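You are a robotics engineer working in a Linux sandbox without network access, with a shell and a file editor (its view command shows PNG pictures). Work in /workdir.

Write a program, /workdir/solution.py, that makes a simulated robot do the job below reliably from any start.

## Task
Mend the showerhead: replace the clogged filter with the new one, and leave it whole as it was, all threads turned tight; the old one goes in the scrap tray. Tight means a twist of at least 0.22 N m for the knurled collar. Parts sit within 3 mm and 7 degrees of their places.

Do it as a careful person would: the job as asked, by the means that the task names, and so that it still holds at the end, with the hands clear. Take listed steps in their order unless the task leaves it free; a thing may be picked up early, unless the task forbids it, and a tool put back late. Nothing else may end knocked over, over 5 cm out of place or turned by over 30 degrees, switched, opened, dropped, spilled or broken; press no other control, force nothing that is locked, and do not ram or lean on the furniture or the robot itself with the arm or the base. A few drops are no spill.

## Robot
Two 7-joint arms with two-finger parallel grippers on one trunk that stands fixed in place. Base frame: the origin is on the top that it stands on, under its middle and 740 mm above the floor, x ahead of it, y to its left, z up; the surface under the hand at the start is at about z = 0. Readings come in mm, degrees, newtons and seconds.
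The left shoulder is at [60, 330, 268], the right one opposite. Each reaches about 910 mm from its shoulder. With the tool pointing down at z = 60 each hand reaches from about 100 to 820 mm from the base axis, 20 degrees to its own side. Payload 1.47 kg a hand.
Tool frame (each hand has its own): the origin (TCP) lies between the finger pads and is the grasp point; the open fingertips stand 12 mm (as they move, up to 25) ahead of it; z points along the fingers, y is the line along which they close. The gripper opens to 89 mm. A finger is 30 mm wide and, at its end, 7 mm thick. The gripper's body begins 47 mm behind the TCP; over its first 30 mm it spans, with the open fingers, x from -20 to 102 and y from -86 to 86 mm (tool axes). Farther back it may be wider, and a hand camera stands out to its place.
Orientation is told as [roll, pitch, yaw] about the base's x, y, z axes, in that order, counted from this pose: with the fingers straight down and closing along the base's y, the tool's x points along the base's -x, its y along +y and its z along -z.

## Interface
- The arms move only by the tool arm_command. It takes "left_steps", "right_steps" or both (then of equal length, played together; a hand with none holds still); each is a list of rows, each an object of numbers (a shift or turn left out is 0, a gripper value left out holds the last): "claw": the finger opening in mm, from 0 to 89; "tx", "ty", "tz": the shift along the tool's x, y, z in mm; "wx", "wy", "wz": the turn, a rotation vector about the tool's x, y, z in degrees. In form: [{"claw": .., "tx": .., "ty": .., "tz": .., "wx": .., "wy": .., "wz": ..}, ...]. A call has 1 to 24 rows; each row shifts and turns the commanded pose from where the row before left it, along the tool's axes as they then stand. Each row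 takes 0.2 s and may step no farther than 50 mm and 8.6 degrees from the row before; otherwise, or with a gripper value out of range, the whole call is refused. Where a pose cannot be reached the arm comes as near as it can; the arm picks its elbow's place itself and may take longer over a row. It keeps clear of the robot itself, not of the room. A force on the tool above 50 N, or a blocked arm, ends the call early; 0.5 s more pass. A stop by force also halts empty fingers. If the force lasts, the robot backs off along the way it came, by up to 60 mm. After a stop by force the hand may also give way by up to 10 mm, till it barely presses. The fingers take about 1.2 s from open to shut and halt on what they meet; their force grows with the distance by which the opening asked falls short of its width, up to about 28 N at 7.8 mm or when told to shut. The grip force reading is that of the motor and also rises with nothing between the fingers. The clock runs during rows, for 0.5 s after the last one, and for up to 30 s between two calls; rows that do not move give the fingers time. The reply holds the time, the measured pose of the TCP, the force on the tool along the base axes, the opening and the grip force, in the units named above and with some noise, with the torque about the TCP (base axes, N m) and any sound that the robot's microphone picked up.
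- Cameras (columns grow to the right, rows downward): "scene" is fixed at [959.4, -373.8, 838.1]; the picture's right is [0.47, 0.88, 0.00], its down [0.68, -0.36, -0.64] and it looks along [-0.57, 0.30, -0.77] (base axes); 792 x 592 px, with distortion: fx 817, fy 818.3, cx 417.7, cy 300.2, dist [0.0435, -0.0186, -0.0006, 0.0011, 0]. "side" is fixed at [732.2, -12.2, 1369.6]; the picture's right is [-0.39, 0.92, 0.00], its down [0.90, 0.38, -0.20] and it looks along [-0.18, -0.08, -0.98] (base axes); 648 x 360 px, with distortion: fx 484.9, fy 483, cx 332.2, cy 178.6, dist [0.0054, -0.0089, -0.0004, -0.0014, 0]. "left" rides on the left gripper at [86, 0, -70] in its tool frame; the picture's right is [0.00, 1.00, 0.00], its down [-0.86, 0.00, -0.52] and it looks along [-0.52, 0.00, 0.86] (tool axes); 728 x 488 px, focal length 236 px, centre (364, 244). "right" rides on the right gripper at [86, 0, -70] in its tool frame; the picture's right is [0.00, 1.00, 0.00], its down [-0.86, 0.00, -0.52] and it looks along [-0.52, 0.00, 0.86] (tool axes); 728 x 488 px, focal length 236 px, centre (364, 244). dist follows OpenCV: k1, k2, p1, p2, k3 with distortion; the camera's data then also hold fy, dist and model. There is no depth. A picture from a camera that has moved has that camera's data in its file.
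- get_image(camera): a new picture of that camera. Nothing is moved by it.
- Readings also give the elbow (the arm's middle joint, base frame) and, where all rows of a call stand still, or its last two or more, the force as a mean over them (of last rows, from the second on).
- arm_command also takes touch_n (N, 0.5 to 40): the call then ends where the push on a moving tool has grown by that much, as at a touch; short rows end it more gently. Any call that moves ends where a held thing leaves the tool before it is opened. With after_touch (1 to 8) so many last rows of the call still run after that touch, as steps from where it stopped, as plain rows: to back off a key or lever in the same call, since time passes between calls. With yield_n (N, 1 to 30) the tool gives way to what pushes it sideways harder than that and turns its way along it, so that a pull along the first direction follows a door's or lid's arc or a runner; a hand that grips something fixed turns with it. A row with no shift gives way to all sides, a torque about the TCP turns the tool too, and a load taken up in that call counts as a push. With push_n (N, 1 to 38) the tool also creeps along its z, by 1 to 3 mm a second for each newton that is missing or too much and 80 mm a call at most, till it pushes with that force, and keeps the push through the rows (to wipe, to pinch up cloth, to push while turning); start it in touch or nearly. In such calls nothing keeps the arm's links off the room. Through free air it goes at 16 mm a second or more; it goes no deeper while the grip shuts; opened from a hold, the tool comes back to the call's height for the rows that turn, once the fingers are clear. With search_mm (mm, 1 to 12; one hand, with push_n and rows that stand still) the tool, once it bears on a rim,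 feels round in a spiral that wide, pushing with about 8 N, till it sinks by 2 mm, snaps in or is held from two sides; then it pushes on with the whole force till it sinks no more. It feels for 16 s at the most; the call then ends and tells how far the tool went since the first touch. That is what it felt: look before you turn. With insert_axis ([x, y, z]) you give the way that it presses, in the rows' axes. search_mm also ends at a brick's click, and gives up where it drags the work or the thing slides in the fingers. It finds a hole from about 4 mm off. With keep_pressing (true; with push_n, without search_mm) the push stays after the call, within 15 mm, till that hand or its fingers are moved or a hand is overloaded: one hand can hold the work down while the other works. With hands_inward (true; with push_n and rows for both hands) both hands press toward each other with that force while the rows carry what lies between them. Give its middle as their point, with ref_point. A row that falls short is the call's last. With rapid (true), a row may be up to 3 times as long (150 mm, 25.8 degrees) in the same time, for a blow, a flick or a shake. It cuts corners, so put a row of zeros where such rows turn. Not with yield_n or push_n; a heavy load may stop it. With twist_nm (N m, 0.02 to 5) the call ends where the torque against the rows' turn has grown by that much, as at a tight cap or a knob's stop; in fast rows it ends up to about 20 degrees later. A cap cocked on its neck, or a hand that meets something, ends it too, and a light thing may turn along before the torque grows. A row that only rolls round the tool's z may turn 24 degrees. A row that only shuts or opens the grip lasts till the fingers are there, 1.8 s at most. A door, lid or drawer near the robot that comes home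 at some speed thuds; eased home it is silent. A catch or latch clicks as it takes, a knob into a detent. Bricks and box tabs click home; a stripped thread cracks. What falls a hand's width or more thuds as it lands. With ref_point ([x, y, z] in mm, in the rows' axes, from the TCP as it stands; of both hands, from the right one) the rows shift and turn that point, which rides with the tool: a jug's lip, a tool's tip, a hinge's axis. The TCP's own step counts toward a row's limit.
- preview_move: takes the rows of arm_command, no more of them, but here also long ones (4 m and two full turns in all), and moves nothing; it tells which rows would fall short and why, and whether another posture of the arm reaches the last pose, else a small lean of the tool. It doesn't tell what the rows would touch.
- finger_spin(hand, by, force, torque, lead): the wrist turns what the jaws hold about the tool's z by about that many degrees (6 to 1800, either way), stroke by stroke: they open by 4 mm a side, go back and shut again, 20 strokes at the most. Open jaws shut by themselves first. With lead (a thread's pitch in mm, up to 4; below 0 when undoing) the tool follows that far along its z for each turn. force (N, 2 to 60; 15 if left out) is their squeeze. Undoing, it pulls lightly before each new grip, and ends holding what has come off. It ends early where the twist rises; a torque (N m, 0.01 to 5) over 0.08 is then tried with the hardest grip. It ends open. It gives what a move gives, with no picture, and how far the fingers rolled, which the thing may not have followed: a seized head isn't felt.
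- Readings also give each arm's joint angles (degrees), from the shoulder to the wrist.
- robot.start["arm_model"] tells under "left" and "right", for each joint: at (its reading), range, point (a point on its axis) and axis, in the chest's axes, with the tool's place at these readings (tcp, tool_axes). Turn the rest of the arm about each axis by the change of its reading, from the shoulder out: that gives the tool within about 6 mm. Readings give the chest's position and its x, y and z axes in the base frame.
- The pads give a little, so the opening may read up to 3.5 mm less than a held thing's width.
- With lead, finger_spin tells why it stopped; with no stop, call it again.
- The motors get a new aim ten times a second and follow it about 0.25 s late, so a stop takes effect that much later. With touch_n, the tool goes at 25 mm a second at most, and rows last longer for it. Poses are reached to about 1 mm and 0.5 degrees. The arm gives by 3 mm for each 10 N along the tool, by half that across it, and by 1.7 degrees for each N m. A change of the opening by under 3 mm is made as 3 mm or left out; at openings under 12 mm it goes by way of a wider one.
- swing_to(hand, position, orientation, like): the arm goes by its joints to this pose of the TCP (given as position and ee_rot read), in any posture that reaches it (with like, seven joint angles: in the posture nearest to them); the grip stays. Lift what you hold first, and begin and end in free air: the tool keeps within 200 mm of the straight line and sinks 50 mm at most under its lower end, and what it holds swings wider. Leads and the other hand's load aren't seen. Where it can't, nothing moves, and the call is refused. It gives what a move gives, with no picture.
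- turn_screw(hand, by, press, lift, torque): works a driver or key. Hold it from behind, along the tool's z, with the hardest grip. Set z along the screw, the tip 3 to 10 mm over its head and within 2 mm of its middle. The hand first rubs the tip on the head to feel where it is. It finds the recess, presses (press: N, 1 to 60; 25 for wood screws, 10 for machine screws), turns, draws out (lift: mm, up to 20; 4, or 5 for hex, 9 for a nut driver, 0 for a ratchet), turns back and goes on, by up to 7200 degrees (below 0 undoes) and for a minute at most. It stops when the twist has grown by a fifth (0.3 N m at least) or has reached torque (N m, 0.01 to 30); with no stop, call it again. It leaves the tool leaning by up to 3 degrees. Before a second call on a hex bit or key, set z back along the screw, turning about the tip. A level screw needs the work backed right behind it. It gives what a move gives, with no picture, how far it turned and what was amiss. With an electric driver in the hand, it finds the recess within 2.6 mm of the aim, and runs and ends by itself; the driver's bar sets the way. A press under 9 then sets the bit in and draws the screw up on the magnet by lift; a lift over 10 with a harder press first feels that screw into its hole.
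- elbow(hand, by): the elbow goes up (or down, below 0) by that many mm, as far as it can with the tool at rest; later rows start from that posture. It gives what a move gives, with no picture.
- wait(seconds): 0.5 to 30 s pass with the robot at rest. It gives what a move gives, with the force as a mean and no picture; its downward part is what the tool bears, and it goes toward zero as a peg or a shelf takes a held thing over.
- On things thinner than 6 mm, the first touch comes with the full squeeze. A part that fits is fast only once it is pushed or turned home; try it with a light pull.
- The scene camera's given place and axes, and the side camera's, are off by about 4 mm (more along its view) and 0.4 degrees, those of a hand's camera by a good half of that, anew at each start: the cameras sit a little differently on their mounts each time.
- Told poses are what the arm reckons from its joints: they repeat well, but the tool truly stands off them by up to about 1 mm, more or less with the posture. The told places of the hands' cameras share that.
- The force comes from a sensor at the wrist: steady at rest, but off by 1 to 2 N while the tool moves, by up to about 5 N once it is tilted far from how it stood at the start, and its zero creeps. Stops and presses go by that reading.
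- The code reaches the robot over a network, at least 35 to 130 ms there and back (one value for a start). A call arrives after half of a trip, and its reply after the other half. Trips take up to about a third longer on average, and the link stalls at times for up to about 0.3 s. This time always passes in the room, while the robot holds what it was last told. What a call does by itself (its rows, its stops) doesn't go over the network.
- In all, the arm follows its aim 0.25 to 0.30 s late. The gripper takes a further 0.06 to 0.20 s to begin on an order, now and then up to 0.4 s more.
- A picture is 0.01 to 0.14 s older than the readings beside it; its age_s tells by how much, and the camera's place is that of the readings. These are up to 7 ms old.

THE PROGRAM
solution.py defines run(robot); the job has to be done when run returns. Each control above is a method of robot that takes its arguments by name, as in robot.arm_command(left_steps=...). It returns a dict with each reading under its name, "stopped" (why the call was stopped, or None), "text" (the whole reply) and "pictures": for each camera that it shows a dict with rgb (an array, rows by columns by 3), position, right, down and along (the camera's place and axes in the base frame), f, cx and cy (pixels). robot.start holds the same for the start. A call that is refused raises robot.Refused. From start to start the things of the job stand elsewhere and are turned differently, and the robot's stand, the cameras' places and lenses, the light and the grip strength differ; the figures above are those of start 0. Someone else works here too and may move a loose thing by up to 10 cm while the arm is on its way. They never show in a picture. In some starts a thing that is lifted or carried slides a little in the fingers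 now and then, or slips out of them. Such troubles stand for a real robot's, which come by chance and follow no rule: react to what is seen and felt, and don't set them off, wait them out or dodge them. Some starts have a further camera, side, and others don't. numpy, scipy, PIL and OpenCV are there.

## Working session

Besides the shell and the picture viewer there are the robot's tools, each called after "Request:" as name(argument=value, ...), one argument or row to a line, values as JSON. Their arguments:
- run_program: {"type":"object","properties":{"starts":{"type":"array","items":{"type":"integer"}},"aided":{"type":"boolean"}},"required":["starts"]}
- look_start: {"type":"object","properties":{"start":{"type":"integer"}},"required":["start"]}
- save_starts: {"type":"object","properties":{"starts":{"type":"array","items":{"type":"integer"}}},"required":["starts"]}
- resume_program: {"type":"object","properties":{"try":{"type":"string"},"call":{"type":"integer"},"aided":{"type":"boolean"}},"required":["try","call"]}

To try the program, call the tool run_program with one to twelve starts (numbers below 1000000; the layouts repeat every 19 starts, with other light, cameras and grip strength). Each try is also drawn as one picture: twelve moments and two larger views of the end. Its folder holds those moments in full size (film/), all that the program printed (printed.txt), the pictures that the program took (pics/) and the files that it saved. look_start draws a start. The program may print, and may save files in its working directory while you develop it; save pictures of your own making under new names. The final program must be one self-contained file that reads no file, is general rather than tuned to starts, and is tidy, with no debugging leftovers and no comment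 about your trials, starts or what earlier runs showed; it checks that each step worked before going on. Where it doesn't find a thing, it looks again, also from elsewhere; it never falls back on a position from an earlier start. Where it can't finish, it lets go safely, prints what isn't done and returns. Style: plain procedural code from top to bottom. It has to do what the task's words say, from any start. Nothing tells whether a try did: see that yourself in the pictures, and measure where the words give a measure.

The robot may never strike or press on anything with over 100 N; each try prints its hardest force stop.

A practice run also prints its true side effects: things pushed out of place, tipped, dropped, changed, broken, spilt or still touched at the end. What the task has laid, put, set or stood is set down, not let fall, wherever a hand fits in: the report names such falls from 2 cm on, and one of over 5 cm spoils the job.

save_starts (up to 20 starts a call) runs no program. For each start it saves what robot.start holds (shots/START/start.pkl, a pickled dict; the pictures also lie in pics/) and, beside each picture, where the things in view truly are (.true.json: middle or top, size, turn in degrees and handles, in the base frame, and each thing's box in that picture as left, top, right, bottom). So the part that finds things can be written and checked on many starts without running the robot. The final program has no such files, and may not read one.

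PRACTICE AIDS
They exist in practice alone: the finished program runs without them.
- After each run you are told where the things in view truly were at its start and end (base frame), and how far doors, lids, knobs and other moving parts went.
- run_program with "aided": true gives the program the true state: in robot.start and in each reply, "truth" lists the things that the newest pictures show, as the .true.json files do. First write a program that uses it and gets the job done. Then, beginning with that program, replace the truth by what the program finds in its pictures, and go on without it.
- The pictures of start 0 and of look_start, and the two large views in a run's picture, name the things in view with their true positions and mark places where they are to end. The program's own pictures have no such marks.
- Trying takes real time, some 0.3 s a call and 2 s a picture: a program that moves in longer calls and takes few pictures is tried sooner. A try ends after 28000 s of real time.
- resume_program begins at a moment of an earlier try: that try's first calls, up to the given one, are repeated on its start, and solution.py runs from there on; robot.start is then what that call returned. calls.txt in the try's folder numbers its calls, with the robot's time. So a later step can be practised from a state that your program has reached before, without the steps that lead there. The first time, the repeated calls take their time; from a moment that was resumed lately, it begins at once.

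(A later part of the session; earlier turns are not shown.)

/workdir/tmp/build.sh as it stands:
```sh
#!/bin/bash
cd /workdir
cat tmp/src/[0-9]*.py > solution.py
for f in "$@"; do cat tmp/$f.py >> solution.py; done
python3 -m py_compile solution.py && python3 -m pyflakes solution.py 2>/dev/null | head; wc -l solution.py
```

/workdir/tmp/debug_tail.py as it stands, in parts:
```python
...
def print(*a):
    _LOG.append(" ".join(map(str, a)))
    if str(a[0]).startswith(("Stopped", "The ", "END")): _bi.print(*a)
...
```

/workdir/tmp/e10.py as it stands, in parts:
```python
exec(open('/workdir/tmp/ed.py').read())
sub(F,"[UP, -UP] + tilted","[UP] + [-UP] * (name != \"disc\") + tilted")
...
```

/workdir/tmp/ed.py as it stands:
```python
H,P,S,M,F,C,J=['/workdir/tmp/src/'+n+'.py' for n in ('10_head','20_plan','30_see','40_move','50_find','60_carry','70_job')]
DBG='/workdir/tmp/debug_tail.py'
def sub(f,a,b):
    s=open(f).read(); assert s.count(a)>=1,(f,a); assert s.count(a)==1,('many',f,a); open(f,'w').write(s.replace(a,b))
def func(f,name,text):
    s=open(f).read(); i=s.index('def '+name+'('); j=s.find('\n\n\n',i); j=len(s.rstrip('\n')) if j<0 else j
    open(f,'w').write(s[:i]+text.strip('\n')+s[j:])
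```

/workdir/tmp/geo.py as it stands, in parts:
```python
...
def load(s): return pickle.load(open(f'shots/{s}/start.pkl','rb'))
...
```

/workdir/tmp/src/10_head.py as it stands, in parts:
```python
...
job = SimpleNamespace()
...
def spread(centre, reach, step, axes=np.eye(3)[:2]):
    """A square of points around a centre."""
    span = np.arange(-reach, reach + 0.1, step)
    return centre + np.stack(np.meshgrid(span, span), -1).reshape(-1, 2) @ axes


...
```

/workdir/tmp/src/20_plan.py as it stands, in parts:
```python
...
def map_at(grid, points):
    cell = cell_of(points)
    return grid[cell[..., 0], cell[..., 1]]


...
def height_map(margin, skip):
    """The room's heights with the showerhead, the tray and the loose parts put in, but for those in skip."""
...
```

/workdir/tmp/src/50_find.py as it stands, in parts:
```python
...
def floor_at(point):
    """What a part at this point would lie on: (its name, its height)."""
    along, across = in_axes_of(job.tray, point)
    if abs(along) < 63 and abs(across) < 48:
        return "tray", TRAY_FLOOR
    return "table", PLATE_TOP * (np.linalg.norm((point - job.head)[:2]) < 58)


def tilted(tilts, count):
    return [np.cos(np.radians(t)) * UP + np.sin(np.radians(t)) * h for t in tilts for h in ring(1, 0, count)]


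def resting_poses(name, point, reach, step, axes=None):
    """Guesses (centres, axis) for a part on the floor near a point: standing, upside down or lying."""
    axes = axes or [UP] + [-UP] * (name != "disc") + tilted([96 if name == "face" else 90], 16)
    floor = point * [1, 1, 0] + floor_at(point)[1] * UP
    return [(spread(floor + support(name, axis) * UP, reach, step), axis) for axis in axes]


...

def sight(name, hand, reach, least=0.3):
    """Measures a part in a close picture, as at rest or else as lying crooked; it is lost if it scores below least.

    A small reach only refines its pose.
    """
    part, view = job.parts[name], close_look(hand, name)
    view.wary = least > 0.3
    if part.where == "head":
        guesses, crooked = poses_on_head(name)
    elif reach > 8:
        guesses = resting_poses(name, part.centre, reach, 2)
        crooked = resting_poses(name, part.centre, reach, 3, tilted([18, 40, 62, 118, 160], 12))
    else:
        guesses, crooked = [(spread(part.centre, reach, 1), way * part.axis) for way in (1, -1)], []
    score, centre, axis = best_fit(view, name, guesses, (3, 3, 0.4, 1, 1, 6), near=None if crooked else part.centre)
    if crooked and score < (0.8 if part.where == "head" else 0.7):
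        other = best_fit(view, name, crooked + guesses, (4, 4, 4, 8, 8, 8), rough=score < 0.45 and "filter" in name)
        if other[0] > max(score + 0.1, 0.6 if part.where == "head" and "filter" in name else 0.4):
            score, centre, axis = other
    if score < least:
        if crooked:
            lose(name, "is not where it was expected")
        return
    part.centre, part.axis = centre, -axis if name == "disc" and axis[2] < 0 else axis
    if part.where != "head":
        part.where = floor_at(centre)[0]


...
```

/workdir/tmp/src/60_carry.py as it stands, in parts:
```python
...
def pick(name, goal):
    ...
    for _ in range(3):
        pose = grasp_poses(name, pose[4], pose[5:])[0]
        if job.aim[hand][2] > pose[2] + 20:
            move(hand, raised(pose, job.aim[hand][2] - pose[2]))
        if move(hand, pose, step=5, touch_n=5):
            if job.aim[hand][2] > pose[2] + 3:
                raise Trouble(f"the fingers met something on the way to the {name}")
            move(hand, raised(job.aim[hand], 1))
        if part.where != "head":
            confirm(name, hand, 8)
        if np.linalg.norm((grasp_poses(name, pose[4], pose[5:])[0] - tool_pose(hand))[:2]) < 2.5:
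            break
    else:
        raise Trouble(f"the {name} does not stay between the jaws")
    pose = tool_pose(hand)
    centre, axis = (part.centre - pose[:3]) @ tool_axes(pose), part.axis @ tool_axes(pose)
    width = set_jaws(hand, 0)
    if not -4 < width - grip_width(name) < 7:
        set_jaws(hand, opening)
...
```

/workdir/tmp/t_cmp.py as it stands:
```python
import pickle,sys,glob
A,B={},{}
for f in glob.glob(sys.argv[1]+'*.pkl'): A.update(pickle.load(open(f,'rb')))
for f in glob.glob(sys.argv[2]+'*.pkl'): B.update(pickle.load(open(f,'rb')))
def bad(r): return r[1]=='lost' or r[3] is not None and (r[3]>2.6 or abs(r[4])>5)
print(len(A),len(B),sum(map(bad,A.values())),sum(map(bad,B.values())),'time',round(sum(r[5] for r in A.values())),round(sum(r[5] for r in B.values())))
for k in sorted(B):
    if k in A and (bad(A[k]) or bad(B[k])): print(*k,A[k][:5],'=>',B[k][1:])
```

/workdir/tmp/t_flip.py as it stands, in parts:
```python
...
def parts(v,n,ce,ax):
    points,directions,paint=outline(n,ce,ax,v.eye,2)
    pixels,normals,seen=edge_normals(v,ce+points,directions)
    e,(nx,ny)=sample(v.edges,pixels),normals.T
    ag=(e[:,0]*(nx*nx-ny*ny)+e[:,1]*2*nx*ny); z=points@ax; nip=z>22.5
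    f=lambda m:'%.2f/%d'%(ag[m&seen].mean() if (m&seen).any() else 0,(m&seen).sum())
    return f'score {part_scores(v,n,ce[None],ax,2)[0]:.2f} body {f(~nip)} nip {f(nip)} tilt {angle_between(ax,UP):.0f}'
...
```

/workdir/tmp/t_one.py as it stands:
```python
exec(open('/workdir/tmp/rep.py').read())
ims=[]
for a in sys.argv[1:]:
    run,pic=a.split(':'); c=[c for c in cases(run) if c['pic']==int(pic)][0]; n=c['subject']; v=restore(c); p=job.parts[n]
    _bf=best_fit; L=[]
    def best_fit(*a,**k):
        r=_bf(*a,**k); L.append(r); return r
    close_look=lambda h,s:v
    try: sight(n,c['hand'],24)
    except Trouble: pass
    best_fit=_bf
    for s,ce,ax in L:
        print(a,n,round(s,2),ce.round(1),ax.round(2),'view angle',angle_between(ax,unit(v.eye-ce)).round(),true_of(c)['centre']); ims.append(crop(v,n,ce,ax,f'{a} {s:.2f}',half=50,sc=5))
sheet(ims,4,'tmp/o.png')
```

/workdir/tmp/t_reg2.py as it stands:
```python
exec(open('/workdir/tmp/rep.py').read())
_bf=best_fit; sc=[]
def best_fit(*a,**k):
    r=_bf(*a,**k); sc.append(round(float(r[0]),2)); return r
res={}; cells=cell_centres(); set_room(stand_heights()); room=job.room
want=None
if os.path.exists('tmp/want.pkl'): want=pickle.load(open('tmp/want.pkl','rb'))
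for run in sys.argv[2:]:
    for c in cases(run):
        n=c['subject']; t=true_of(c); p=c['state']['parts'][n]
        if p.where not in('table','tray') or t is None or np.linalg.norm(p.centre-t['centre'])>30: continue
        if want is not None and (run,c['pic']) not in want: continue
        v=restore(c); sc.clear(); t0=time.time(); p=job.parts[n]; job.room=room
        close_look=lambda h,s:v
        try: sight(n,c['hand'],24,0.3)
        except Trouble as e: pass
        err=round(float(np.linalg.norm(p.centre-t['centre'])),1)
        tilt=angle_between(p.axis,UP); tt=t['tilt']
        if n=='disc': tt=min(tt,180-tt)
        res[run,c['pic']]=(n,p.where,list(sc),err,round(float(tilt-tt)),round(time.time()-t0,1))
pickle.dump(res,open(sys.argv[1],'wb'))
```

```bash
cd /workdir; ls -la tmp/regD* ; ps aux | grep t_reg2 | head -3 | cut -c1-200
```

```text
-rw-r--r-- 1 agent agent 14536 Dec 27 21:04 tmp/regD2.pkl
agent     8833  0.0  0.0   4320  2640 ?        S    21:14   0:00 grep t_reg2
```

```bash
cd /workdir; python3 - <<'E'
import pickle,glob
A={}
for f in glob.glob('tmp/regD*.pkl'): A.update(pickle.load(open(f,'rb')))
want={k for k,r in A.items() if len(r[2])>1 and r[2][1]>r[2][0]+0.05}
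print(len(A),sum(len(r[2])>1 for r in A.values()),len(want)); pickle.dump(want,open('tmp/want.pkl','wb'))
exec(open('/workdir/tmp/ed.py').read())
sub(F,'''def sight(name, hand, reach, least=0.3):
''','''def poses_on_table(name, reach):
    """Guesses for a part within reach of its place: at rest, and otherwise leaning, if anything is there to lean on."""
    centre = job.parts[name].centre
    props = map_at(height_map(22, (name,)), spread(centre, 16, 16)).any()
    tilts = [18, 40, 62] + [118, 160] * (name != "disc")
    return resting_poses(name, centre, reach, 2), resting_poses(name, centre, reach, 3, tilted(tilts, 12)) if props else []


def sight(name, hand, reach, least=0.3):
''')
sub(F,'''    elif reach > 8:
        guesses = resting_poses(name, part.centre, reach, 2)
        crooked = resting_poses(name, part.centre, reach, 3, tilted([18, 40, 62, 118, 160], 12))
    else:
        guesses, crooked = [(spread(part.centre, reach, 1), way * part.axis) for way in (1, -1)], []
    score, centre, axis = best_fit(view, name, guesses, (3, 3, 0.4, 1, 1, 6), near=None if crooked else part.centre)
    if crooked and score < (0.8 if part.where == "head" else 0.7):
        other = best_fit(view, name, crooked + guesses, (4, 4, 4, 8, 8, 8), rough=score < 0.45 and "filter" in name)
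        if other[0] > max(score + 0.1, 0.6 if part.where == "head" and "filter" in name else 0.4):
            score, centre, axis = other
    if score < least:
        if crooked:
''','''    elif wide:
        guesses, crooked = poses_on_table(name, reach)
    else:
        guesses = [(spread(part.centre, reach, 1), way * part.axis) for way in (1, -1)]
    score, centre, axis = best_fit(view, name, guesses, (3, 3, 0.4, 1, 1, 6), near=None if wide else part.centre)
    if wide and score < (0.8 if on_head else 0.65):
        other = best_fit(view, name, crooked + guesses, (4, 4, 4, 8, 8, 8), rough=score < 0.45 and "filter" in name)
        if other[0] > max(score + (0.1 if on_head else 0.17), 0.6 if on_head and "filter" in name else 0.4):
            score, centre, axis = other
    if score < least:
        if wide:
''')
sub(F,'''    view.wary = least > 0.3
    if part.where == "head":
''','''    view.wary, on_head = least > 0.3, part.where == "head"
    wide = on_head or reach > 8
    if on_head:
''')
sub(F,'''    if part.where != "head":
        part.where = floor_at(centre)[0]
''','''    if not on_head:
        part.where = floor_at(centre)[0]
''')
E
ALL=($(cd runs; ls -d 02[4-9]* 03* | while read r; do [ -f $r/cases.pkl ] && echo $r; done)); n=$((${#ALL[@]}/2-4))
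(python3 tmp/t_reg2.py tmp/regE1.pkl ${ALL[@]:0:$n} & python3 tmp/t_reg2.py tmp/regE2.pkl ${ALL[@]:$n}; wait) 2>&1 | tail -3; python3 tmp/t_cmp.py tmp/regD tmp/regE
```

```text
800 255 35
800 35 80 25 time 1693 116
025_start10 43 ('collar', 'table', [0.66, 0.72], 5.0, -11) => ('table', [0.66], 5.0, -11, 1.1)
025_start10 44 ('collar', 'table', [0.5, 0.67], 24.8, 149) => ('table', [0.5, 0.67], 24.8, 149, 3.3)
026_start14 150 ('collar', 'table', [0.67, 0.73], 4.0, -171) => ('table', [0.67], 4.0, -171, 1.2)
027_start15 66 ('face', 'table', [0.4, 0.5], 19.7, 162) => ('table', [0.4, 0.41], 12.4, 96, 2.6)
027_start15 72 ('face', 'table', [0.29, 0.59], 30.1, 159) => ('lost', [0.29, 0.29], 0.6, 0, 2.6)
027_start15 74 ('face', 'table', [0.36, 0.63], 27.0, 158) => ('table', [0.36, 0.38], 23.2, 96, 2.5)
027_start15 87 ('face', 'table', [0.37, 0.65], 24.8, 158) => ('table', [0.37, 0.37], 22.8, 96, 2.7)
027_start15 89 ('face', 'table', [0.34, 0.62], 24.0, 157) => ('table', [0.34, 0.36], 23.7, 96, 2.7)
027_start15 104 ('face', 'table', [0.37, 0.65], 18.7, 157) => ('table', [0.37, 0.38], 23.7, 96, 2.5)
027_start15 114 ('face', 'lost', [0.29, 0.36], 0.5, 0) => ('lost', [0.29, 0.29], 0.5, 0, 2.7)
027_start15 116 ('face', 'lost', [0.3, 0.38], 0.7, 0) => ('lost', [0.3, 0.3], 0.7, 0, 2.7)
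027_start15 118 ('face', 'table', [0.32, 0.63], 18.0, 156) => ('table', [0.32, 0.32], 21.4, 96, 2.6)
027_start15 120 ('face', 'table', [0.31, 0.51], 21.2, 21) => ('table', [0.31, 0.33], 25.0, 96, 2.6)
030_start0 13 ('new filter', 'lost', [0.16, 0.39], 1.8, -1) => ('lost', [0.16, 0.24], 1.8, -1, 4.7)
030_start0 14 ('new filter', 'lost', [0.24, 0.34], 2.1, -1) => ('lost', [0.24, 0.26], 2.1, -1, 5.0)
030_start0 17 ('new filter', 'table', [0.38, 0.64], 22.7, 58) => ('table', [0.38, 0.43], 17.9, -1, 5.0)
030_start0 18 ('new filter', 'lost', [0.18, 0.3], 2.7, 0) => ('lost', [0.18, 0.24], 2.7, 0, 5.1)
030_start0 22 ('new filter', 'table', [0.36, 0.43], 6.8, 180) => ('table', [0.36, 0.39], 6.8, 180, 4.9)
030_start0 23 ('new filter', 'lost', [0.25, 0.37], 1.2, 0) => ('lost', [0.25, 0.28], 1.2, 0, 4.6)
030_start0 32 ('face', 'lost', [0.28, 0.37], 17.0, 21) => ('lost', [0.28, 0.27], 17.0, 21, 2.3)
030_start0 39 ('collar', 'lost', [0.17, 0.24], 1.7, 0) => ('lost', [0.17, 0.2], 1.7, 0, 2.3)
033_start30 51 ('old filter', 'tray', [0.38, 0.75], 10.1, -20) => ('tray', [0.38, 0.75], 10.1, -20, 6.3)
033_start32 35 ('old filter', 'tray', [0.54, 0.61], 17.8, -1) => ('tray', [0.54, 0.61], 17.8, -1, 4.0)
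033_start33 26 ('old filter', 'tray', [0.47, 0.53], 22.3, -1) => ('tray', [0.47, 0.53], 22.3, -1, 3.8)
033_start34 38 ('old filter', 'tray', [0.41, 0.84], 16.9, -29) => ('tray', [0.41, 0.84], 16.9, -29, 6.8)
036_start32 22 ('disc', 'table', [0.6, 0.74], 5.8, 15) => ('table', [0.6, 0.6], 0.6, 0, 2.3)
036_start32 53 ('collar', 'table', [0.61, 0.72], 14.0, 24) => ('table', [0.61, 0.61], 1.8, 0, 2.5)
```

```bash
cd /workdir; python3 - <<'E'
import pickle,glob,collections
A={}
for f in glob.glob('tmp/regD*.pkl'): A.update(pickle.load(open(f,'rb')))
want=pickle.load(open('tmp/want.pkl','rb'))
def bad(r): return r[1]=='lost' or r[3]>3.5 or abs(r[4])>8
G=collections.defaultdict(list)
for k,r in sorted(A.items()):
    if bad(r) and k not in want: G[k[0],r[0]].append(f"{k[1]}:{r[1][0]}{r[2][0]}/{r[3]}/{r[4]}")
for k,v in G.items(): print(*k,*v)
E
python3 tmp/t_one.py 027_start15:72 027_start15:87 2>&1 | tail -5
```

```text
024_start10 collar 46:t0.61/4.7/180 231:t0.68/4.4/-180
025_start10 collar 17:l0.28/3.0/0 18:t0.32/20.8/0 31:t0.63/21.0/0
026_start11 collar 54:t0.4/19.4/-90
026_start14 collar 151:t0.59/4.6/9 152:t0.64/4.4/8 153:t0.57/32.3/-80
027_start13 new filter 46:t0.71/10.2/0 48:t0.43/31.8/90
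027_start15 face 68:t0.39/22.0/96 70:t0.36/30.4/96 76:t0.38/24.3/96 78:t0.39/25.9/96 80:t0.37/22.8/96 81:t0.42/21.9/96 83:t0.38/21.7/96 85:t0.38/22.3/96 93:t0.33/11.4/96 95:t0.38/25.3/96 97:t0.42/22.3/96 98:t0.4/22.1/96 100:t0.36/22.8/96 102:t0.31/6.0/0 106:t0.34/21.9/96 108:t0.36/4.9/0 110:t0.35/27.0/96 112:t0.4/25.6/96 122:t0.36/4.6/0 123:t0.36/4.7/0
028_start0 new filter 70:t0.48/3.6/-1
029_start0 new filter 18:l0.19/5.0/-1 31:l0.21/7.6/-1
030_start0 new filter 9:l0.22/2.3/-1 10:l0.24/1.4/-1 21:t0.9/8.0/0
030_start0 disc 26:t0.5/26.9/90 27:t0.39/22.9/0
030_start0 face 33:t0.86/13.9/0 34:l0.2/0.5/0
030_start0 collar 38:t0.46/24.4/90
033_start31 disc 22:t0.62/6.1/0
035_start33 new filter 12:t0.58/7.3/1
036_start32 old filter 13:t0.5/4.2/-1
037_start30 old filter 25:t0.57/23.0/29
         ~~~~~^^^^^^^^^^^^^^^^
  File "<string>", line 1043, in sight
  File "<string>", line 1027, in poses_on_table
  File "<string>", line 272, in height_map
AttributeError: 'types.SimpleNamespace' object has no attribute 'room'. Did you mean: 'robot'?
```

```bash
cd /workdir; grep -E "TEST|Trouble|sight|spot|Stopped|END" runs/027_start15/printed.txt | sed 's/\.0\([],]\)/\1/g; s/, /,/g; s/^ *//; s/ t[0-9]*\]/]/' | cut -c1-135 | sed -n 1,16p;  grep -E "TEST|Trouble|sight|spot|Stopped|END" runs/027_start15/printed.txt | sed 's/\.0\([],]\)/\1/g; s/, /,/g; s/^ *//; s/ t[0-9]*\]/]/' | cut -c1-135 | grep -E "face|collar" | sed -n 10,22p; tail -3 runs/027_start15/printed.txt | cut -c1-150
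```

```text
spot [c15 p8] new filter 0.53 ([98,-17,30],[0,0,1])
Trouble: the collar slipped out of the fingers.
spot [c82 p17] collar 0.4 ([321,-213,28.9],[-1,0,0])
sight [c87 p18] face right [0.72,0.74] head [274.8,-249.5,96.2] [0,-0,1] TRUE [275,-249,96] tilt 0 yaw -56.0
Trouble: the right arm was held up: stopped in row 3 (right hand): the force on the tool passed its limit at 50 N (the readings are fro
Trouble: the face has slid in the fingers.
sight [c106 p21] face right [0.64,0.64] table [370,-346.4,15.2] [-0,0,1] TRUE [370,-346,15] tilt 0 yaw -57.0
sight [c112 p22] disc right [0.93] head [275.8,-249.7,101.5] [-0,0,1] TRUE [275,-250,102] tilt 0 yaw -57.0
sight [c125 p24] disc right [0.94] table [250.7,-105.9,4.5] [0,0,1] TRUE [250,-106,5] tilt 0 yaw -56.0
sight [c131 p25] old filter right [0.72,0.73] head [274.1,-250.2,73.9] [0,-0,1] TRUE [275,-250,74] tilt 0 yaw -86.0
sight [c147 p29] old filter right [0.63,0.63] tray [235.3,-551.9,33.9] [0,-0,1] TRUE [236,-552,34] tilt 0 yaw -86.0
Trouble: the new filter is not where it was expected.
spot [c157 p34] new filter 0.41 ([125,79,30],[0,0,1])
sight [c165 p35] new filter right [0.68,0.68] table [124.5,75.6,30] [-0.01,-0,1] TRUE [125,76,30] tilt 0 yaw 67.0
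sight [c169 p36] new filter right [0.66] table [123.9,75.3,30.1] [-0.01,-0,1] TRUE [125,76,30] tilt 0 yaw 67.0
Trouble: TEST DROP of new filter.
sight [c327 p68] face right [0.27] table [370.1,-346.4,15.2] [0,0,1] TRUE [370,-346,15] tilt 0 yaw -57.0
Trouble: the jaws did not shut on the face.
sight [c335 p69] face right [0.67,0.67] table [370.2,-346.7,15.2] [0,0,1] TRUE [370,-346,15] tilt 0 yaw -57.0
sight [c339 p70] face right [0.29] table [370.2,-346.7,15.2] [0,0,1] TRUE [370,-346,15] tilt 0 yaw -57.0
Trouble: the jaws did not shut on the face.
sight [c348 p71] face right [0.62,0.62] table [369.9,-346.6,15.2] [0,0,1] TRUE [370,-346,15] tilt 0 yaw -57.0
sight [c352 p72] face right [0.29] table [369.9,-346.6,15.2] [0,0,1] TRUE [370,-346,15] tilt 0 yaw -57.0
Trouble: the jaws did not shut on the face.
sight [c362 p73] face right [0.59,0.59] table [376.2,-343.1,15.1] [-0,-0,1] TRUE [376,-343,15] tilt 0 yaw -55.0
sight [c366 p74] face right [0.28] table [376.2,-343.1,15.1] [-0,-0,1] TRUE [376,-343,15] tilt 0 yaw -55.0
Trouble: the jaws did not shut on the face.
sight [c376 p75] face right [0.65,0.65] table [381.8,-339.5,15.2] [0,0,1] TRUE [382,-339,15] tilt 0 yaw -54.0
sight [c380 p76] face right [0.35] table [381.7,-339.4,14.9] [0,0,1] TRUE [382,-339,15] tilt 0 yaw -54.0
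      extra: arm_command {'stops so far': '1, the hardest at 50 N'}
   travel [c785 p143 t1336] right [410.0, -130.0, 340.0, 0.0, 0.0, -138.0] off [0.0, 0.0, 0.0, 0.0, 0.0, 0.0] j [-120.0, 17.0, 154.0, 114.0, -7.0, 82.
END [c785 p143 t1336] cpu 303
```

```bash
cd /workdir; python3 - <<'E'
exec(open('/workdir/tmp/ed.py').read())
sub(F,'''    centre = job.parts[name].centre
    props = map_at(height_map(22, (name,)), spread(centre, 16, 16)).any()
    tilts = [18, 40, 62] + [118, 160] * (name != "disc")
    return resting_poses(name, centre, reach, 2), resting_poses(name, centre, reach, 3, tilted(tilts, 12)) if props else []
''','''    centre, leaning = job.parts[name].centre, []
    if map_at(height_map(22, (name,)), spread(centre, 16, 16)).any():
        leaning = resting_poses(name, centre, reach, 3, tilted([18, 40, 62] + [118, 160] * (name != "disc"), 12))
    return resting_poses(name, centre, reach, 2), leaning
''')
E
for f in tmp/src/*.py; do awk -v f=$f 'length>120{print f":"NR": "length": "$0}' $f; done; sed -n '/^def poses_on_head/,/^def likely_places/p' tmp/src/50_find.py; tmp/build.sh debug_tail slip_tail
```

```text
def poses_on_head(name):
    """Guesses for a part on the showerhead: at its seat, and otherwise too high, leaning, across it or upside down."""
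    seat = seat_of(name)
    places = np.vstack([spread(seat + z * UP, 9, 3) for z in np.arange(0, 135 - SHAPES[name].seat, 4)])
    crooked = [(places, axis) for axis in [UP] + tilted([15, 30], 8)]
    if "filter" in name:
        across = np.vstack([spread(job.head + z * UP, 18, 3) for z in (94, 98, 102)])
        crooked += [(across, axis) for axis in tilted([50, 70, 90, 115], 14)]
        crooked += [(spread(seat - z * UP, 3, 1), -UP) for z in (0, 8)]
    return [(spread(seat, 3, 0.75), UP)], crooked


def poses_on_table(name, reach):
    """Guesses for a part within reach of its place: at rest, and otherwise leaning, if anything is there to lean on."""
    centre, leaning = job.parts[name].centre, []
    if map_at(height_map(22, (name,)), spread(centre, 16, 16)).any():
        leaning = resting_poses(name, centre, reach, 3, tilted([18, 40, 62] + [118, 160] * (name != "disc"), 12))
    return resting_poses(name, centre, reach, 2), leaning


def sight(name, hand, reach, least=0.3):
    """Measures a part in a close picture, as at rest or else as lying crooked; it is lost if it scores below least.

    A small reach only refines its pose.
    """
    part, view = job.parts[name], close_look(hand, name)
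    view.wary, on_head = least > 0.3, part.where == "head"
    wide = on_head or reach > 8
    if on_head:
        guesses, crooked = poses_on_head(name)
    elif wide:
        guesses, crooked = poses_on_table(name, reach)
    else:
        guesses = [(spread(part.centre, reach, 1), way * part.axis) for way in (1, -1)]
    score, centre, axis = best_fit(view, name, guesses, (3, 3, 0.4, 1, 1, 6), near=None if wide else part.centre)
    if wide and score < (0.8 if on_head else 0.65):
        other = best_fit(view, name, crooked + guesses, (4, 4, 4, 8, 8, 8), rough=score < 0.45 and "filter" in name)
        if other[0] > max(score + (0.1 if on_head else 0.17), 0.6 if on_head and "filter" in name else 0.4):
            score, centre, axis = other
    if score < least:
        if wide:
            lose(name, "is not where it was expected")
        return
    part.centre, part.axis = centre, -axis if name == "disc" and axis[2] < 0 else axis
    if not on_head:
        part.where = floor_at(centre)[0]


def likely_places(view, name, near, count):
1800 solution.py
```

Request:
run_program(
  starts=[38,39,40,41,42,43,44,45,46,47,49,52],
  aided=true,
)

```text
start 38: the program ran to its end; ended at 795 s after 453 calls; force stops 0; side effects: none; picture: runs/038_start38/film.png
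truly, at the start (base frame, mm): new filter middle [269.0, -78.0, 30.0], turned 75.0 degrees; spray face middle [400.0, -75.0, 96.0], turned 0.0 degrees; knurled collar middle [400.0, -75.0, 79.0], turned 0.0 degrees; scrap tray top [696.0, -2.0, 4.0], turned -7.0 degrees; leaflet middle [284.0, 122.0, 133.0], turned 6.0 degrees; scrap tray middle [696.0, -2.0, 14.0], turned -7.0 degrees; tape measure middle [681.0, 295.0, 33.0], turned 87.0 degrees
truly, at the end (base frame, mm): new filter middle [401.0, -75.0, 74.0], turned 74.0 degrees; diffuser disc middle [401.0, -76.0, 102.0], turned -1.0 degrees; spray face middle [406.0, -13.0, 20.0], turned 175.0 degrees; knurled collar middle [497.0, -170.0, 10.0], turned 115.0 degrees; clogged filter middle [695.0, -3.0, 34.0], turned 0.0 degrees; scrap tray top [696.0, -2.0, 4.0], turned -7.0 degrees; leaflet middle [284.0, 122.0, 133.0], turned 6.0 degrees; tape measure middle [681.0, 295.0, 33.0], turned 87.0 degrees
truly, parts that move: small spray bottle trigger turns from 0 (shut) to 20 (open) degrees: -0 at the start, -0 to -0 on the way, -0 at the end
Stopped: the face was not found. Not done: putting the showerhead together with the new filter; getting the clogged filter into the scrap tray.
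END [c453 p127 t795] cpu 260

start 39: the program ran to its end; ended at 768 s after 398 calls; force stops 0; side effects: none; picture: runs/038_start39/film.png
truly, at the start (base frame, mm): new filter middle [209.0, -17.0, 30.0], turned 151.0 degrees; spray face middle [275.0, -250.0, 96.0], turned -90.0 degrees; knurled collar middle [275.0, -250.0, 79.0], turned -90.0 degrees; scrap tray top [257.0, -485.0, 4.0], turned -116.0 degrees; leaflet middle [527.0, -234.0, 133.0], turned -87.0 degrees; scrap tray middle [257.0, -485.0, 14.0], turned -116.0 degrees; tape measure middle [645.0, -530.0, 33.0], turned -3.0 degrees
truly, at the end (base frame, mm): spray face middle [275.0, -251.0, 96.0], turned -84.0 degrees; knurled collar middle [275.0, -250.0, 79.0], turned 20.0 degrees; clogged filter middle [264.0, -466.0, 34.0], turned -90.0 degrees; scrap tray top [257.0, -485.0, 4.0], turned -116.0 degrees; leaflet middle [527.0, -234.0, 133.0], turned -87.0 degrees
truly, parts that move: small spray bottle trigger turns from 0 (shut) to 20 (open) degrees: -0 at the start, -0 to -0 on the way, -0 at the end
The collar is tightened with 0.49 N m.
The new filter is in, the showerhead is whole and tight, and the clogged filter is in the scrap tray.
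END [c398 p76 t768] cpu 166

start 40: the program ran to its end; ended at 775 s after 431 calls; force stops 0; side effects: none; picture: runs/038_start40/film.png
truly, at the start (base frame, mm): new filter middle [378.0, -42.0, 30.0], turned 43.0 degrees; spray face middle [500.0, -75.0, 96.0], turned 0.0 degrees; knurled collar middle [500.0, -75.0, 79.0], turned 0.0 degrees; scrap tray top [705.0, -99.0, 4.0], turned 22.0 degrees; leaflet middle [508.0, 167.0, 133.0], turned 7.0 degrees
truly, at the end (base frame, mm): spray face middle [500.0, -75.0, 96.0], turned 1.0 degrees; knurled collar middle [500.0, -75.0, 79.0], turned 113.0 degrees; clogged filter middle [705.0, -98.0, 34.0], turned -1.0 degrees; scrap tray top [705.0, -99.0, 4.0], turned 22.0 degrees; leaflet middle [508.0, 167.0, 133.0], turned 7.0 degrees; scrap tray middle [705.0, -99.0, 14.0], turned 22.0 degrees
The collar is tightened with 0.46 N m.
The new filter is in, the showerhead is whole and tight, and the clogged filter is in the scrap tray.
END [c431 p80 t775] cpu 156

start 41: the program ran to its end; ended at 838 s after 464 calls; force stops 0; side effects: none; picture: runs/038_start41/film.png
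truly, at the start (base frame, mm): new filter middle [134.0, -16.0, 30.0], turned 70.0 degrees; spray face middle [225.0, 100.0, 96.0], turned -90.0 degrees; knurled collar middle [225.0, 100.0, 79.0], turned -90.0 degrees; scrap tray top [191.0, -160.0, 4.0], turned -115.0 degrees; leaflet middle [507.0, 205.0, 133.0], turned -97.0 degrees; scrap tray middle [191.0, -160.0, 14.0], turned -115.0 degrees
truly, at the end (base frame, mm): spray face middle [225.0, 101.0, 96.0], turned -99.0 degrees; knurled collar middle [225.0, 100.0, 79.0], turned 12.0 degrees; clogged filter middle [188.0, -189.0, 21.0], turned 88.0 degrees; scrap tray top [186.0, -186.0, 4.0], turned -111.0 degrees; scrap tray middle [186.0, -186.0, 14.0], turned -111.0 degrees; leaflet middle [507.0, 205.0, 133.0], turned -97.0 degrees; tape measure middle [595.0, -180.0, 33.0], turned -3.0 degrees
The collar is tightened with 0.52 N m.
The new filter is in, the showerhead is whole and tight, and the clogged filter is in the scrap tray.
END [c464 p88 t838] cpu 197

start 42: the program ran to its end; ended at 734 s after 433 calls; force stops 0; side effects: none; picture: runs/038_start42/film.png
truly, at the start (base frame, mm): new filter middle [191.0, 242.0, 30.0], turned -161.0 degrees; spray face middle [225.0, 50.0, 96.0], turned -90.0 degrees; knurled collar middle [225.0, 50.0, 79.0], turned -90.0 degrees; scrap tray top [156.0, -106.0, 4.0], turned -72.0 degrees; leaflet middle [488.0, 51.0, 133.0], turned -86.0 degrees; scrap tray middle [156.0, -106.0, 14.0], turned -72.0 degrees; tape measure middle [595.0, -230.0, 33.0], turned -3.0 degrees
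truly, at the end (base frame, mm): new filter middle [225.0, 49.0, 74.0], turned -168.0 degrees; diffuser disc middle [305.0, -75.0, 17.0], turned 110.0 degrees; spray face middle [297.0, 170.0, 15.0], turned -88.0 degrees; knurled collar middle [297.0, -70.0, 10.0], turned 134.0 degrees; clogged filter middle [159.0, -106.0, 34.0], turned -90.0 degrees; scrap tray top [156.0, -106.0, 4.0], turned -72.0 degrees; leaflet middle [488.0, 51.0, 133.0], turned -86.0 degrees; tape measure middle [595.0, -230.0, 33.0], turned -3.0 degrees
truly, parts that move: small spray bottle trigger turns from 0 (shut) to 20 (open) degrees: -0 at the start, -0 to -0 on the way, -0 at the end
Stopped: the disc was not found. Not done: putting the showerhead together with the new filter; getting the clogged filter into the scrap tray.
END [c433 p113 t733] cpu 194

start 43: the program ran to its end; ended at 680 s after 366 calls; force stops 0; side effects: none; picture: runs/038_start43/film.png
truly, at the start (base frame, mm): new filter middle [147.0, 178.0, 30.0], turned -47.0 degrees; spray face middle [225.0, -100.0, 96.0], turned -90.0 degrees; knurled collar middle [225.0, -100.0, 79.0], turned -90.0 degrees; scrap tray top [254.0, -310.0, 4.0], turned -88.0 degrees; leaflet middle [548.0, -103.0, 133.0], turned -82.0 degrees; small spray bottle trigger middle [645.0, -611.0, 180.0], turned to -0.0 degrees (shut 0.0, open 20.0); tape measure middle [595.0, -380.0, 33.0], turned -3.0 degrees; scrap tray middle [254.0, -310.0, 14.0], turned -88.0 degrees; small spray bottle middle [635.0, -640.0, 112.0], turned -110.0 degrees
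truly, at the end (base frame, mm): spray face middle [226.0, -100.0, 96.0], turned -91.0 degrees; knurled collar middle [225.0, -100.0, 79.0], turned 142.0 degrees; clogged filter middle [257.0, -313.0, 34.0], turned -49.0 degrees; scrap tray top [254.0, -310.0, 4.0], turned -88.0 degrees; leaflet middle [548.0, -103.0, 133.0], turned -82.0 degrees; tape measure middle [595.0, -380.0, 33.0], turned -3.0 degrees
truly, parts that move: small spray bottle trigger turns from 0 (shut) to 20 (open) degrees: -0 at the start, -0 to -0 on the way, -0 at the end
The collar is tightened with 0.50 N m.
The new filter is in, the showerhead is whole and tight, and the clogged filter is in the scrap tray.
END [c366 p61 t680] cpu 111

start 44: the program ran to its end; ended at 805 s after 446 calls; force stops 0; side effects: none; picture: runs/038_start44/film.png
truly, at the start (base frame, mm): new filter middle [221.0, 326.0, 30.0], turned -173.0 degrees; spray face middle [175.0, 0.0, 96.0], turned -90.0 degrees; knurled collar middle [175.0, 0.0, 79.0], turned -90.0 degrees; scrap tray top [91.0, -195.0, 4.0], turned -107.0 degrees; leaflet middle [463.0, 129.0, 133.0], turned -75.0 degrees; tape measure middle [545.0, -280.0, 33.0], turned -3.0 degrees
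truly, at the end (base frame, mm): spray face middle [175.0, 0.0, 96.0], turned -50.0 degrees; knurled collar middle [175.0, 0.0, 79.0], turned 15.0 degrees; clogged filter middle [90.0, -195.0, 34.0], turned -91.0 degrees; scrap tray top [91.0, -195.0, 4.0], turned -107.0 degrees; leaflet middle [463.0, 129.0, 133.0], turned -75.0 degrees; tape measure middle [545.0, -280.0, 33.0], turned -3.0 degrees; scrap tray middle [91.0, -195.0, 14.0], turned -107.0 degrees
The collar is tightened with 0.41 N m.
The new filter is in, the showerhead is whole and tight, and the clogged filter is in the scrap tray.
END [c446 p84 t805] cpu 176

start 45: the program ran to its end; ended at 740 s after 387 calls; force stops 0; side effects: none; picture: runs/038_start45/film.png
truly, at the start (base frame, mm): new filter middle [227.0, -132.0, 30.0], turned -139.0 degrees; spray face middle [500.0, -75.0, 96.0], turned 0.0 degrees; knurled collar middle [500.0, -75.0, 79.0], turned 0.0 degrees; scrap tray top [696.0, -61.0, 4.0], turned 12.0 degrees; leaflet middle [394.0, 130.0, 133.0], turned -1.0 degrees
truly, at the end (base frame, mm): spray face middle [500.0, -75.0, 96.0], turned 3.0 degrees; knurled collar middle [500.0, -75.0, 79.0], turned 111.0 degrees; clogged filter middle [697.0, -58.0, 34.0], turned 0.0 degrees; scrap tray top [696.0, -61.0, 4.0], turned 12.0 degrees; leaflet middle [394.0, 130.0, 133.0], turned -1.0 degrees; tape measure middle [781.0, 295.0, 33.0], turned 87.0 degrees; scrap tray middle [696.0, -61.0, 14.0], turned 12.0 degrees; small spray bottle trigger middle [1011.0, 345.0, 180.0], turned to -0.0 degrees (shut 0.0, open 20.0)
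truly, parts that move: small spray bottle trigger turns from 0 (shut) to 20 (open) degrees: -0 at the start, -0 to -0 on the way, -0 at the end
The collar is tightened with 0.63 N m.
The new filter is in, the showerhead is whole and tight, and the clogged filter is in the scrap tray.
END [c387 p74 t740] cpu 154

start 46: the program ran to its end; ended at 753 s after 403 calls; force stops 0; side effects: none; picture: runs/038_start46/film.png
truly, at the start (base frame, mm): new filter middle [216.0, -322.0, 30.0], turned 167.0 degrees; spray face middle [75.0, -100.0, 96.0], turned 90.0 degrees; knurled collar middle [75.0, -100.0, 79.0], turned 90.0 degrees; scrap tray top [196.0, 97.0, 4.0], turned 86.0 degrees
truly, at the end (base frame, mm): new filter middle [76.0, -101.0, 74.0], turned 147.0 degrees; diffuser disc middle [197.0, -104.0, 5.0], turned -64.0 degrees; spray face middle [243.0, -196.0, 15.0], turned 84.0 degrees; knurled collar middle [195.0, -101.0, 10.0], turned -95.0 degrees; clogged filter middle [196.0, 101.0, 34.0], turned 90.0 degrees; scrap tray top [196.0, 97.0, 4.0], turned 86.0 degrees; scrap tray middle [196.0, 97.0, 14.0], turned 86.0 degrees
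truly, parts that move: small spray bottle trigger turns from 0 (shut) to 20 (open) degrees: -0 at the start, -0 to -0 on the way, -0 at the end
Stopped: the disc was not found. Not done: putting the showerhead together with the new filter; getting the clogged filter into the scrap tray.
END [c403 p104 t753] cpu 206

start 47: the program ran to its end; ended at 1409 s after 806 calls; force stops 0; side effects: none; picture: runs/038_start47/film.png
truly, at the start (base frame, mm): new filter middle [458.0, 262.0, 30.0], turned 102.0 degrees; spray face middle [301.0, 194.0, 96.0], turned -135.0 degrees; knurled collar middle [301.0, 194.0, 79.0], turned -135.0 degrees; scrap tray top [153.0, 94.0, 4.0], turned -165.0 degrees; leaflet middle [468.0, 9.0, 133.0], turned -145.0 degrees; scrap tray middle [153.0, 94.0, 14.0], turned -165.0 degrees; tape measure middle [364.0, -265.0, 33.0], turned -48.0 degrees
truly, at the end (base frame, mm): new filter middle [301.0, 195.0, 74.0], turned -27.0 degrees; diffuser disc middle [301.0, 195.0, 102.0], turned -134.0 degrees; spray face middle [301.0, 194.0, 96.0], turned -154.0 degrees; knurled collar middle [301.0, 194.0, 84.0], turned -175.0 degrees; clogged filter middle [155.0, 96.0, 34.0], turned -115.0 degrees; scrap tray top [153.0, 94.0, 4.0], turned -165.0 degrees; leaflet middle [471.0, 5.0, 133.0], turned -145.0 degrees; tape measure middle [364.0, -265.0, 33.0], turned -48.0 degrees; scrap tray middle [153.0, 94.0, 14.0], turned -165.0 degrees
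truly, parts that move: small spray bottle trigger turns from 0 (shut) to 20 (open) degrees: -0 at the start, -0 to -0 on the way, -0 at the end
Stopped: too many calls. Not done: putting the showerhead together with the new filter; getting the clogged filter into the scrap tray.
END [c806 p175 t1409] cpu 408

start 49: the program ran to its end; ended at 689 s after 364 calls; force stops 0; side effects: none; picture: runs/038_start49/film.png
truly, at the start (base frame, mm): new filter middle [319.0, 70.0, 30.0], turned -45.0 degrees; spray face middle [225.0, 0.0, 96.0], turned -90.0 degrees; knurled collar middle [225.0, 0.0, 79.0], turned -90.0 degrees; scrap tray top [88.0, -162.0, 4.0], turned -123.0 degrees; leaflet middle [532.0, 22.0, 133.0], turned -84.0 degrees; tape measure middle [595.0, -280.0, 33.0], turned -3.0 degrees
truly, at the end (base frame, mm): spray face middle [225.0, -1.0, 96.0], turned -90.0 degrees; knurled collar middle [225.0, 0.0, 79.0], turned 21.0 degrees; clogged filter middle [99.0, -146.0, 34.0], turned -90.0 degrees; scrap tray top [88.0, -162.0, 4.0], turned -123.0 degrees; leaflet middle [532.0, 22.0, 133.0], turned -84.0 degrees; tape measure middle [595.0, -280.0, 33.0], turned -3.0 degrees; small spray bottle trigger middle [646.0, -511.0, 180.0], turned to -0.0 degrees (shut 0.0, open 20.0)
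truly, parts that move: small spray bottle trigger turns from 0 (shut) to 20 (open) degrees: -0 at the start, -0 to -0 on the way, -0 at the end
The collar is tightened with 0.42 N m.
The new filter is in, the showerhead is whole and tight, and the clogged filter is in the scrap tray.
END [c364 p67 t689] cpu 130

start 52: the program ran to its end; ended at 684 s after 356 calls; force stops 0; side effects: shower filter old was dropped, not set down; picture: runs/038_start52/film.png
truly, at the start (base frame, mm): new filter middle [272.0, 133.0, 30.0], turned -155.0 degrees; spray face middle [175.0, 50.0, 96.0], turned -90.0 degrees; knurled collar middle [175.0, 50.0, 79.0], turned -90.0 degrees; scrap tray top [172.0, -130.0, 4.0], turned -58.0 degrees; leaflet middle [492.0, 64.0, 133.0], turned -89.0 degrees; tape measure middle [545.0, -230.0, 33.0], turned -3.0 degrees; small spray bottle trigger middle [596.0, -461.0, 180.0], turned to -0.0 degrees (shut 0.0, open 20.0)
truly, at the end (base frame, mm): spray face middle [175.0, 51.0, 96.0], turned -110.0 degrees; knurled collar middle [175.0, 50.0, 79.0], turned 35.0 degrees; clogged filter middle [141.0, -107.0, 21.0], turned -105.0 degrees; scrap tray top [168.0, -130.0, 4.0], turned -58.0 degrees; leaflet middle [492.0, 64.0, 133.0], turned -89.0 degrees; scrap tray middle [168.0, -130.0, 14.0], turned -58.0 degrees; tape measure middle [545.0, -230.0, 33.0], turned -3.0 degrees
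truly, parts that move: small spray bottle trigger turns from 0 (shut) to 20 (open) degrees: -0 at the start, -0 to -0 on the way, -0 at the end
The collar is tightened with 0.54 N m.
The new filter is in, the showerhead is whole and tight, and the clogged filter is in the scrap tray.
END [c356 p65 t684] cpu 123
```

```bash
cd /workdir; ls runs | tail -20; cat tmp/build.sh; cat tmp/s.sh tmp/w.sh; wc -l tmp/src/*
```

```text
033_start32
033_start33
033_start34
033_start35
034_start33
035_start33
036_start32
037_start30
038_start38
038_start39
038_start40
038_start41
038_start42
038_start43
038_start44
038_start45
038_start46
038_start47
038_start49
038_start52
#!/bin/bash
cd /workdir
cat tmp/src/[0-9]*.py > solution.py
for f in "$@"; do cat tmp/$f.py >> solution.py; done
python3 -m py_compile solution.py && python3 -m pyflakes solution.py 2>/dev/null | head; wc -l solution.py
#!/bin/bash
# slips and troubles only
for d in "$@"; do echo "#### $d"; grep -E "Trouble|TEST|LOSE|Stopped|Traceback|Error|END|not clear|spot|stopped|hardest" /workdir/runs/$d/log.txt | grep -v "Trouble: the .* \(slipped\|is not where\|was not between\|cannot be taken\)" | awk '!/hardest/ || !seen[$0]++' | awk '/^TEST/{print; skip=1; next} skip&&/slipped/{skip=0; next} {skip=0; print}' | sed 's/\.0\([],]\)/\1/g; s/, /,/g; s/^ *//; s/ p[0-9]* t[0-9]*\]/]/; s/is not where it was expected/absent/; s/out of the fingers//; s/ yaw .*//; s/ w 0.0//' | cut -c1-130; done
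#!/bin/bash
# w.sh run fromcall tocall
awk -v a=$2 -v b=$3 '{ if (match($0,/\[c[0-9]+/)) c=substr($0,RSTART+2,RLENGTH-2)+0; if (c>=a && c<=b) print }' /workdir/runs/$1/log.txt | grep -v "stops so far" | sed 's/ off \[.*\] j / j /; s/ goal .* w / w /; s/\.0\([],]\)/\1/g; s/, /,/g; s/^ *//' | cut -c1-${4:-170}
  137 tmp/src/10_head.py
  228 tmp/src/20_plan.py
  398 tmp/src/30_see.py
  192 tmp/src/40_move.py
  221 tmp/src/50_find.py
  290 tmp/src/60_carry.py
  222 tmp/src/70_job.py
 1688 total
```

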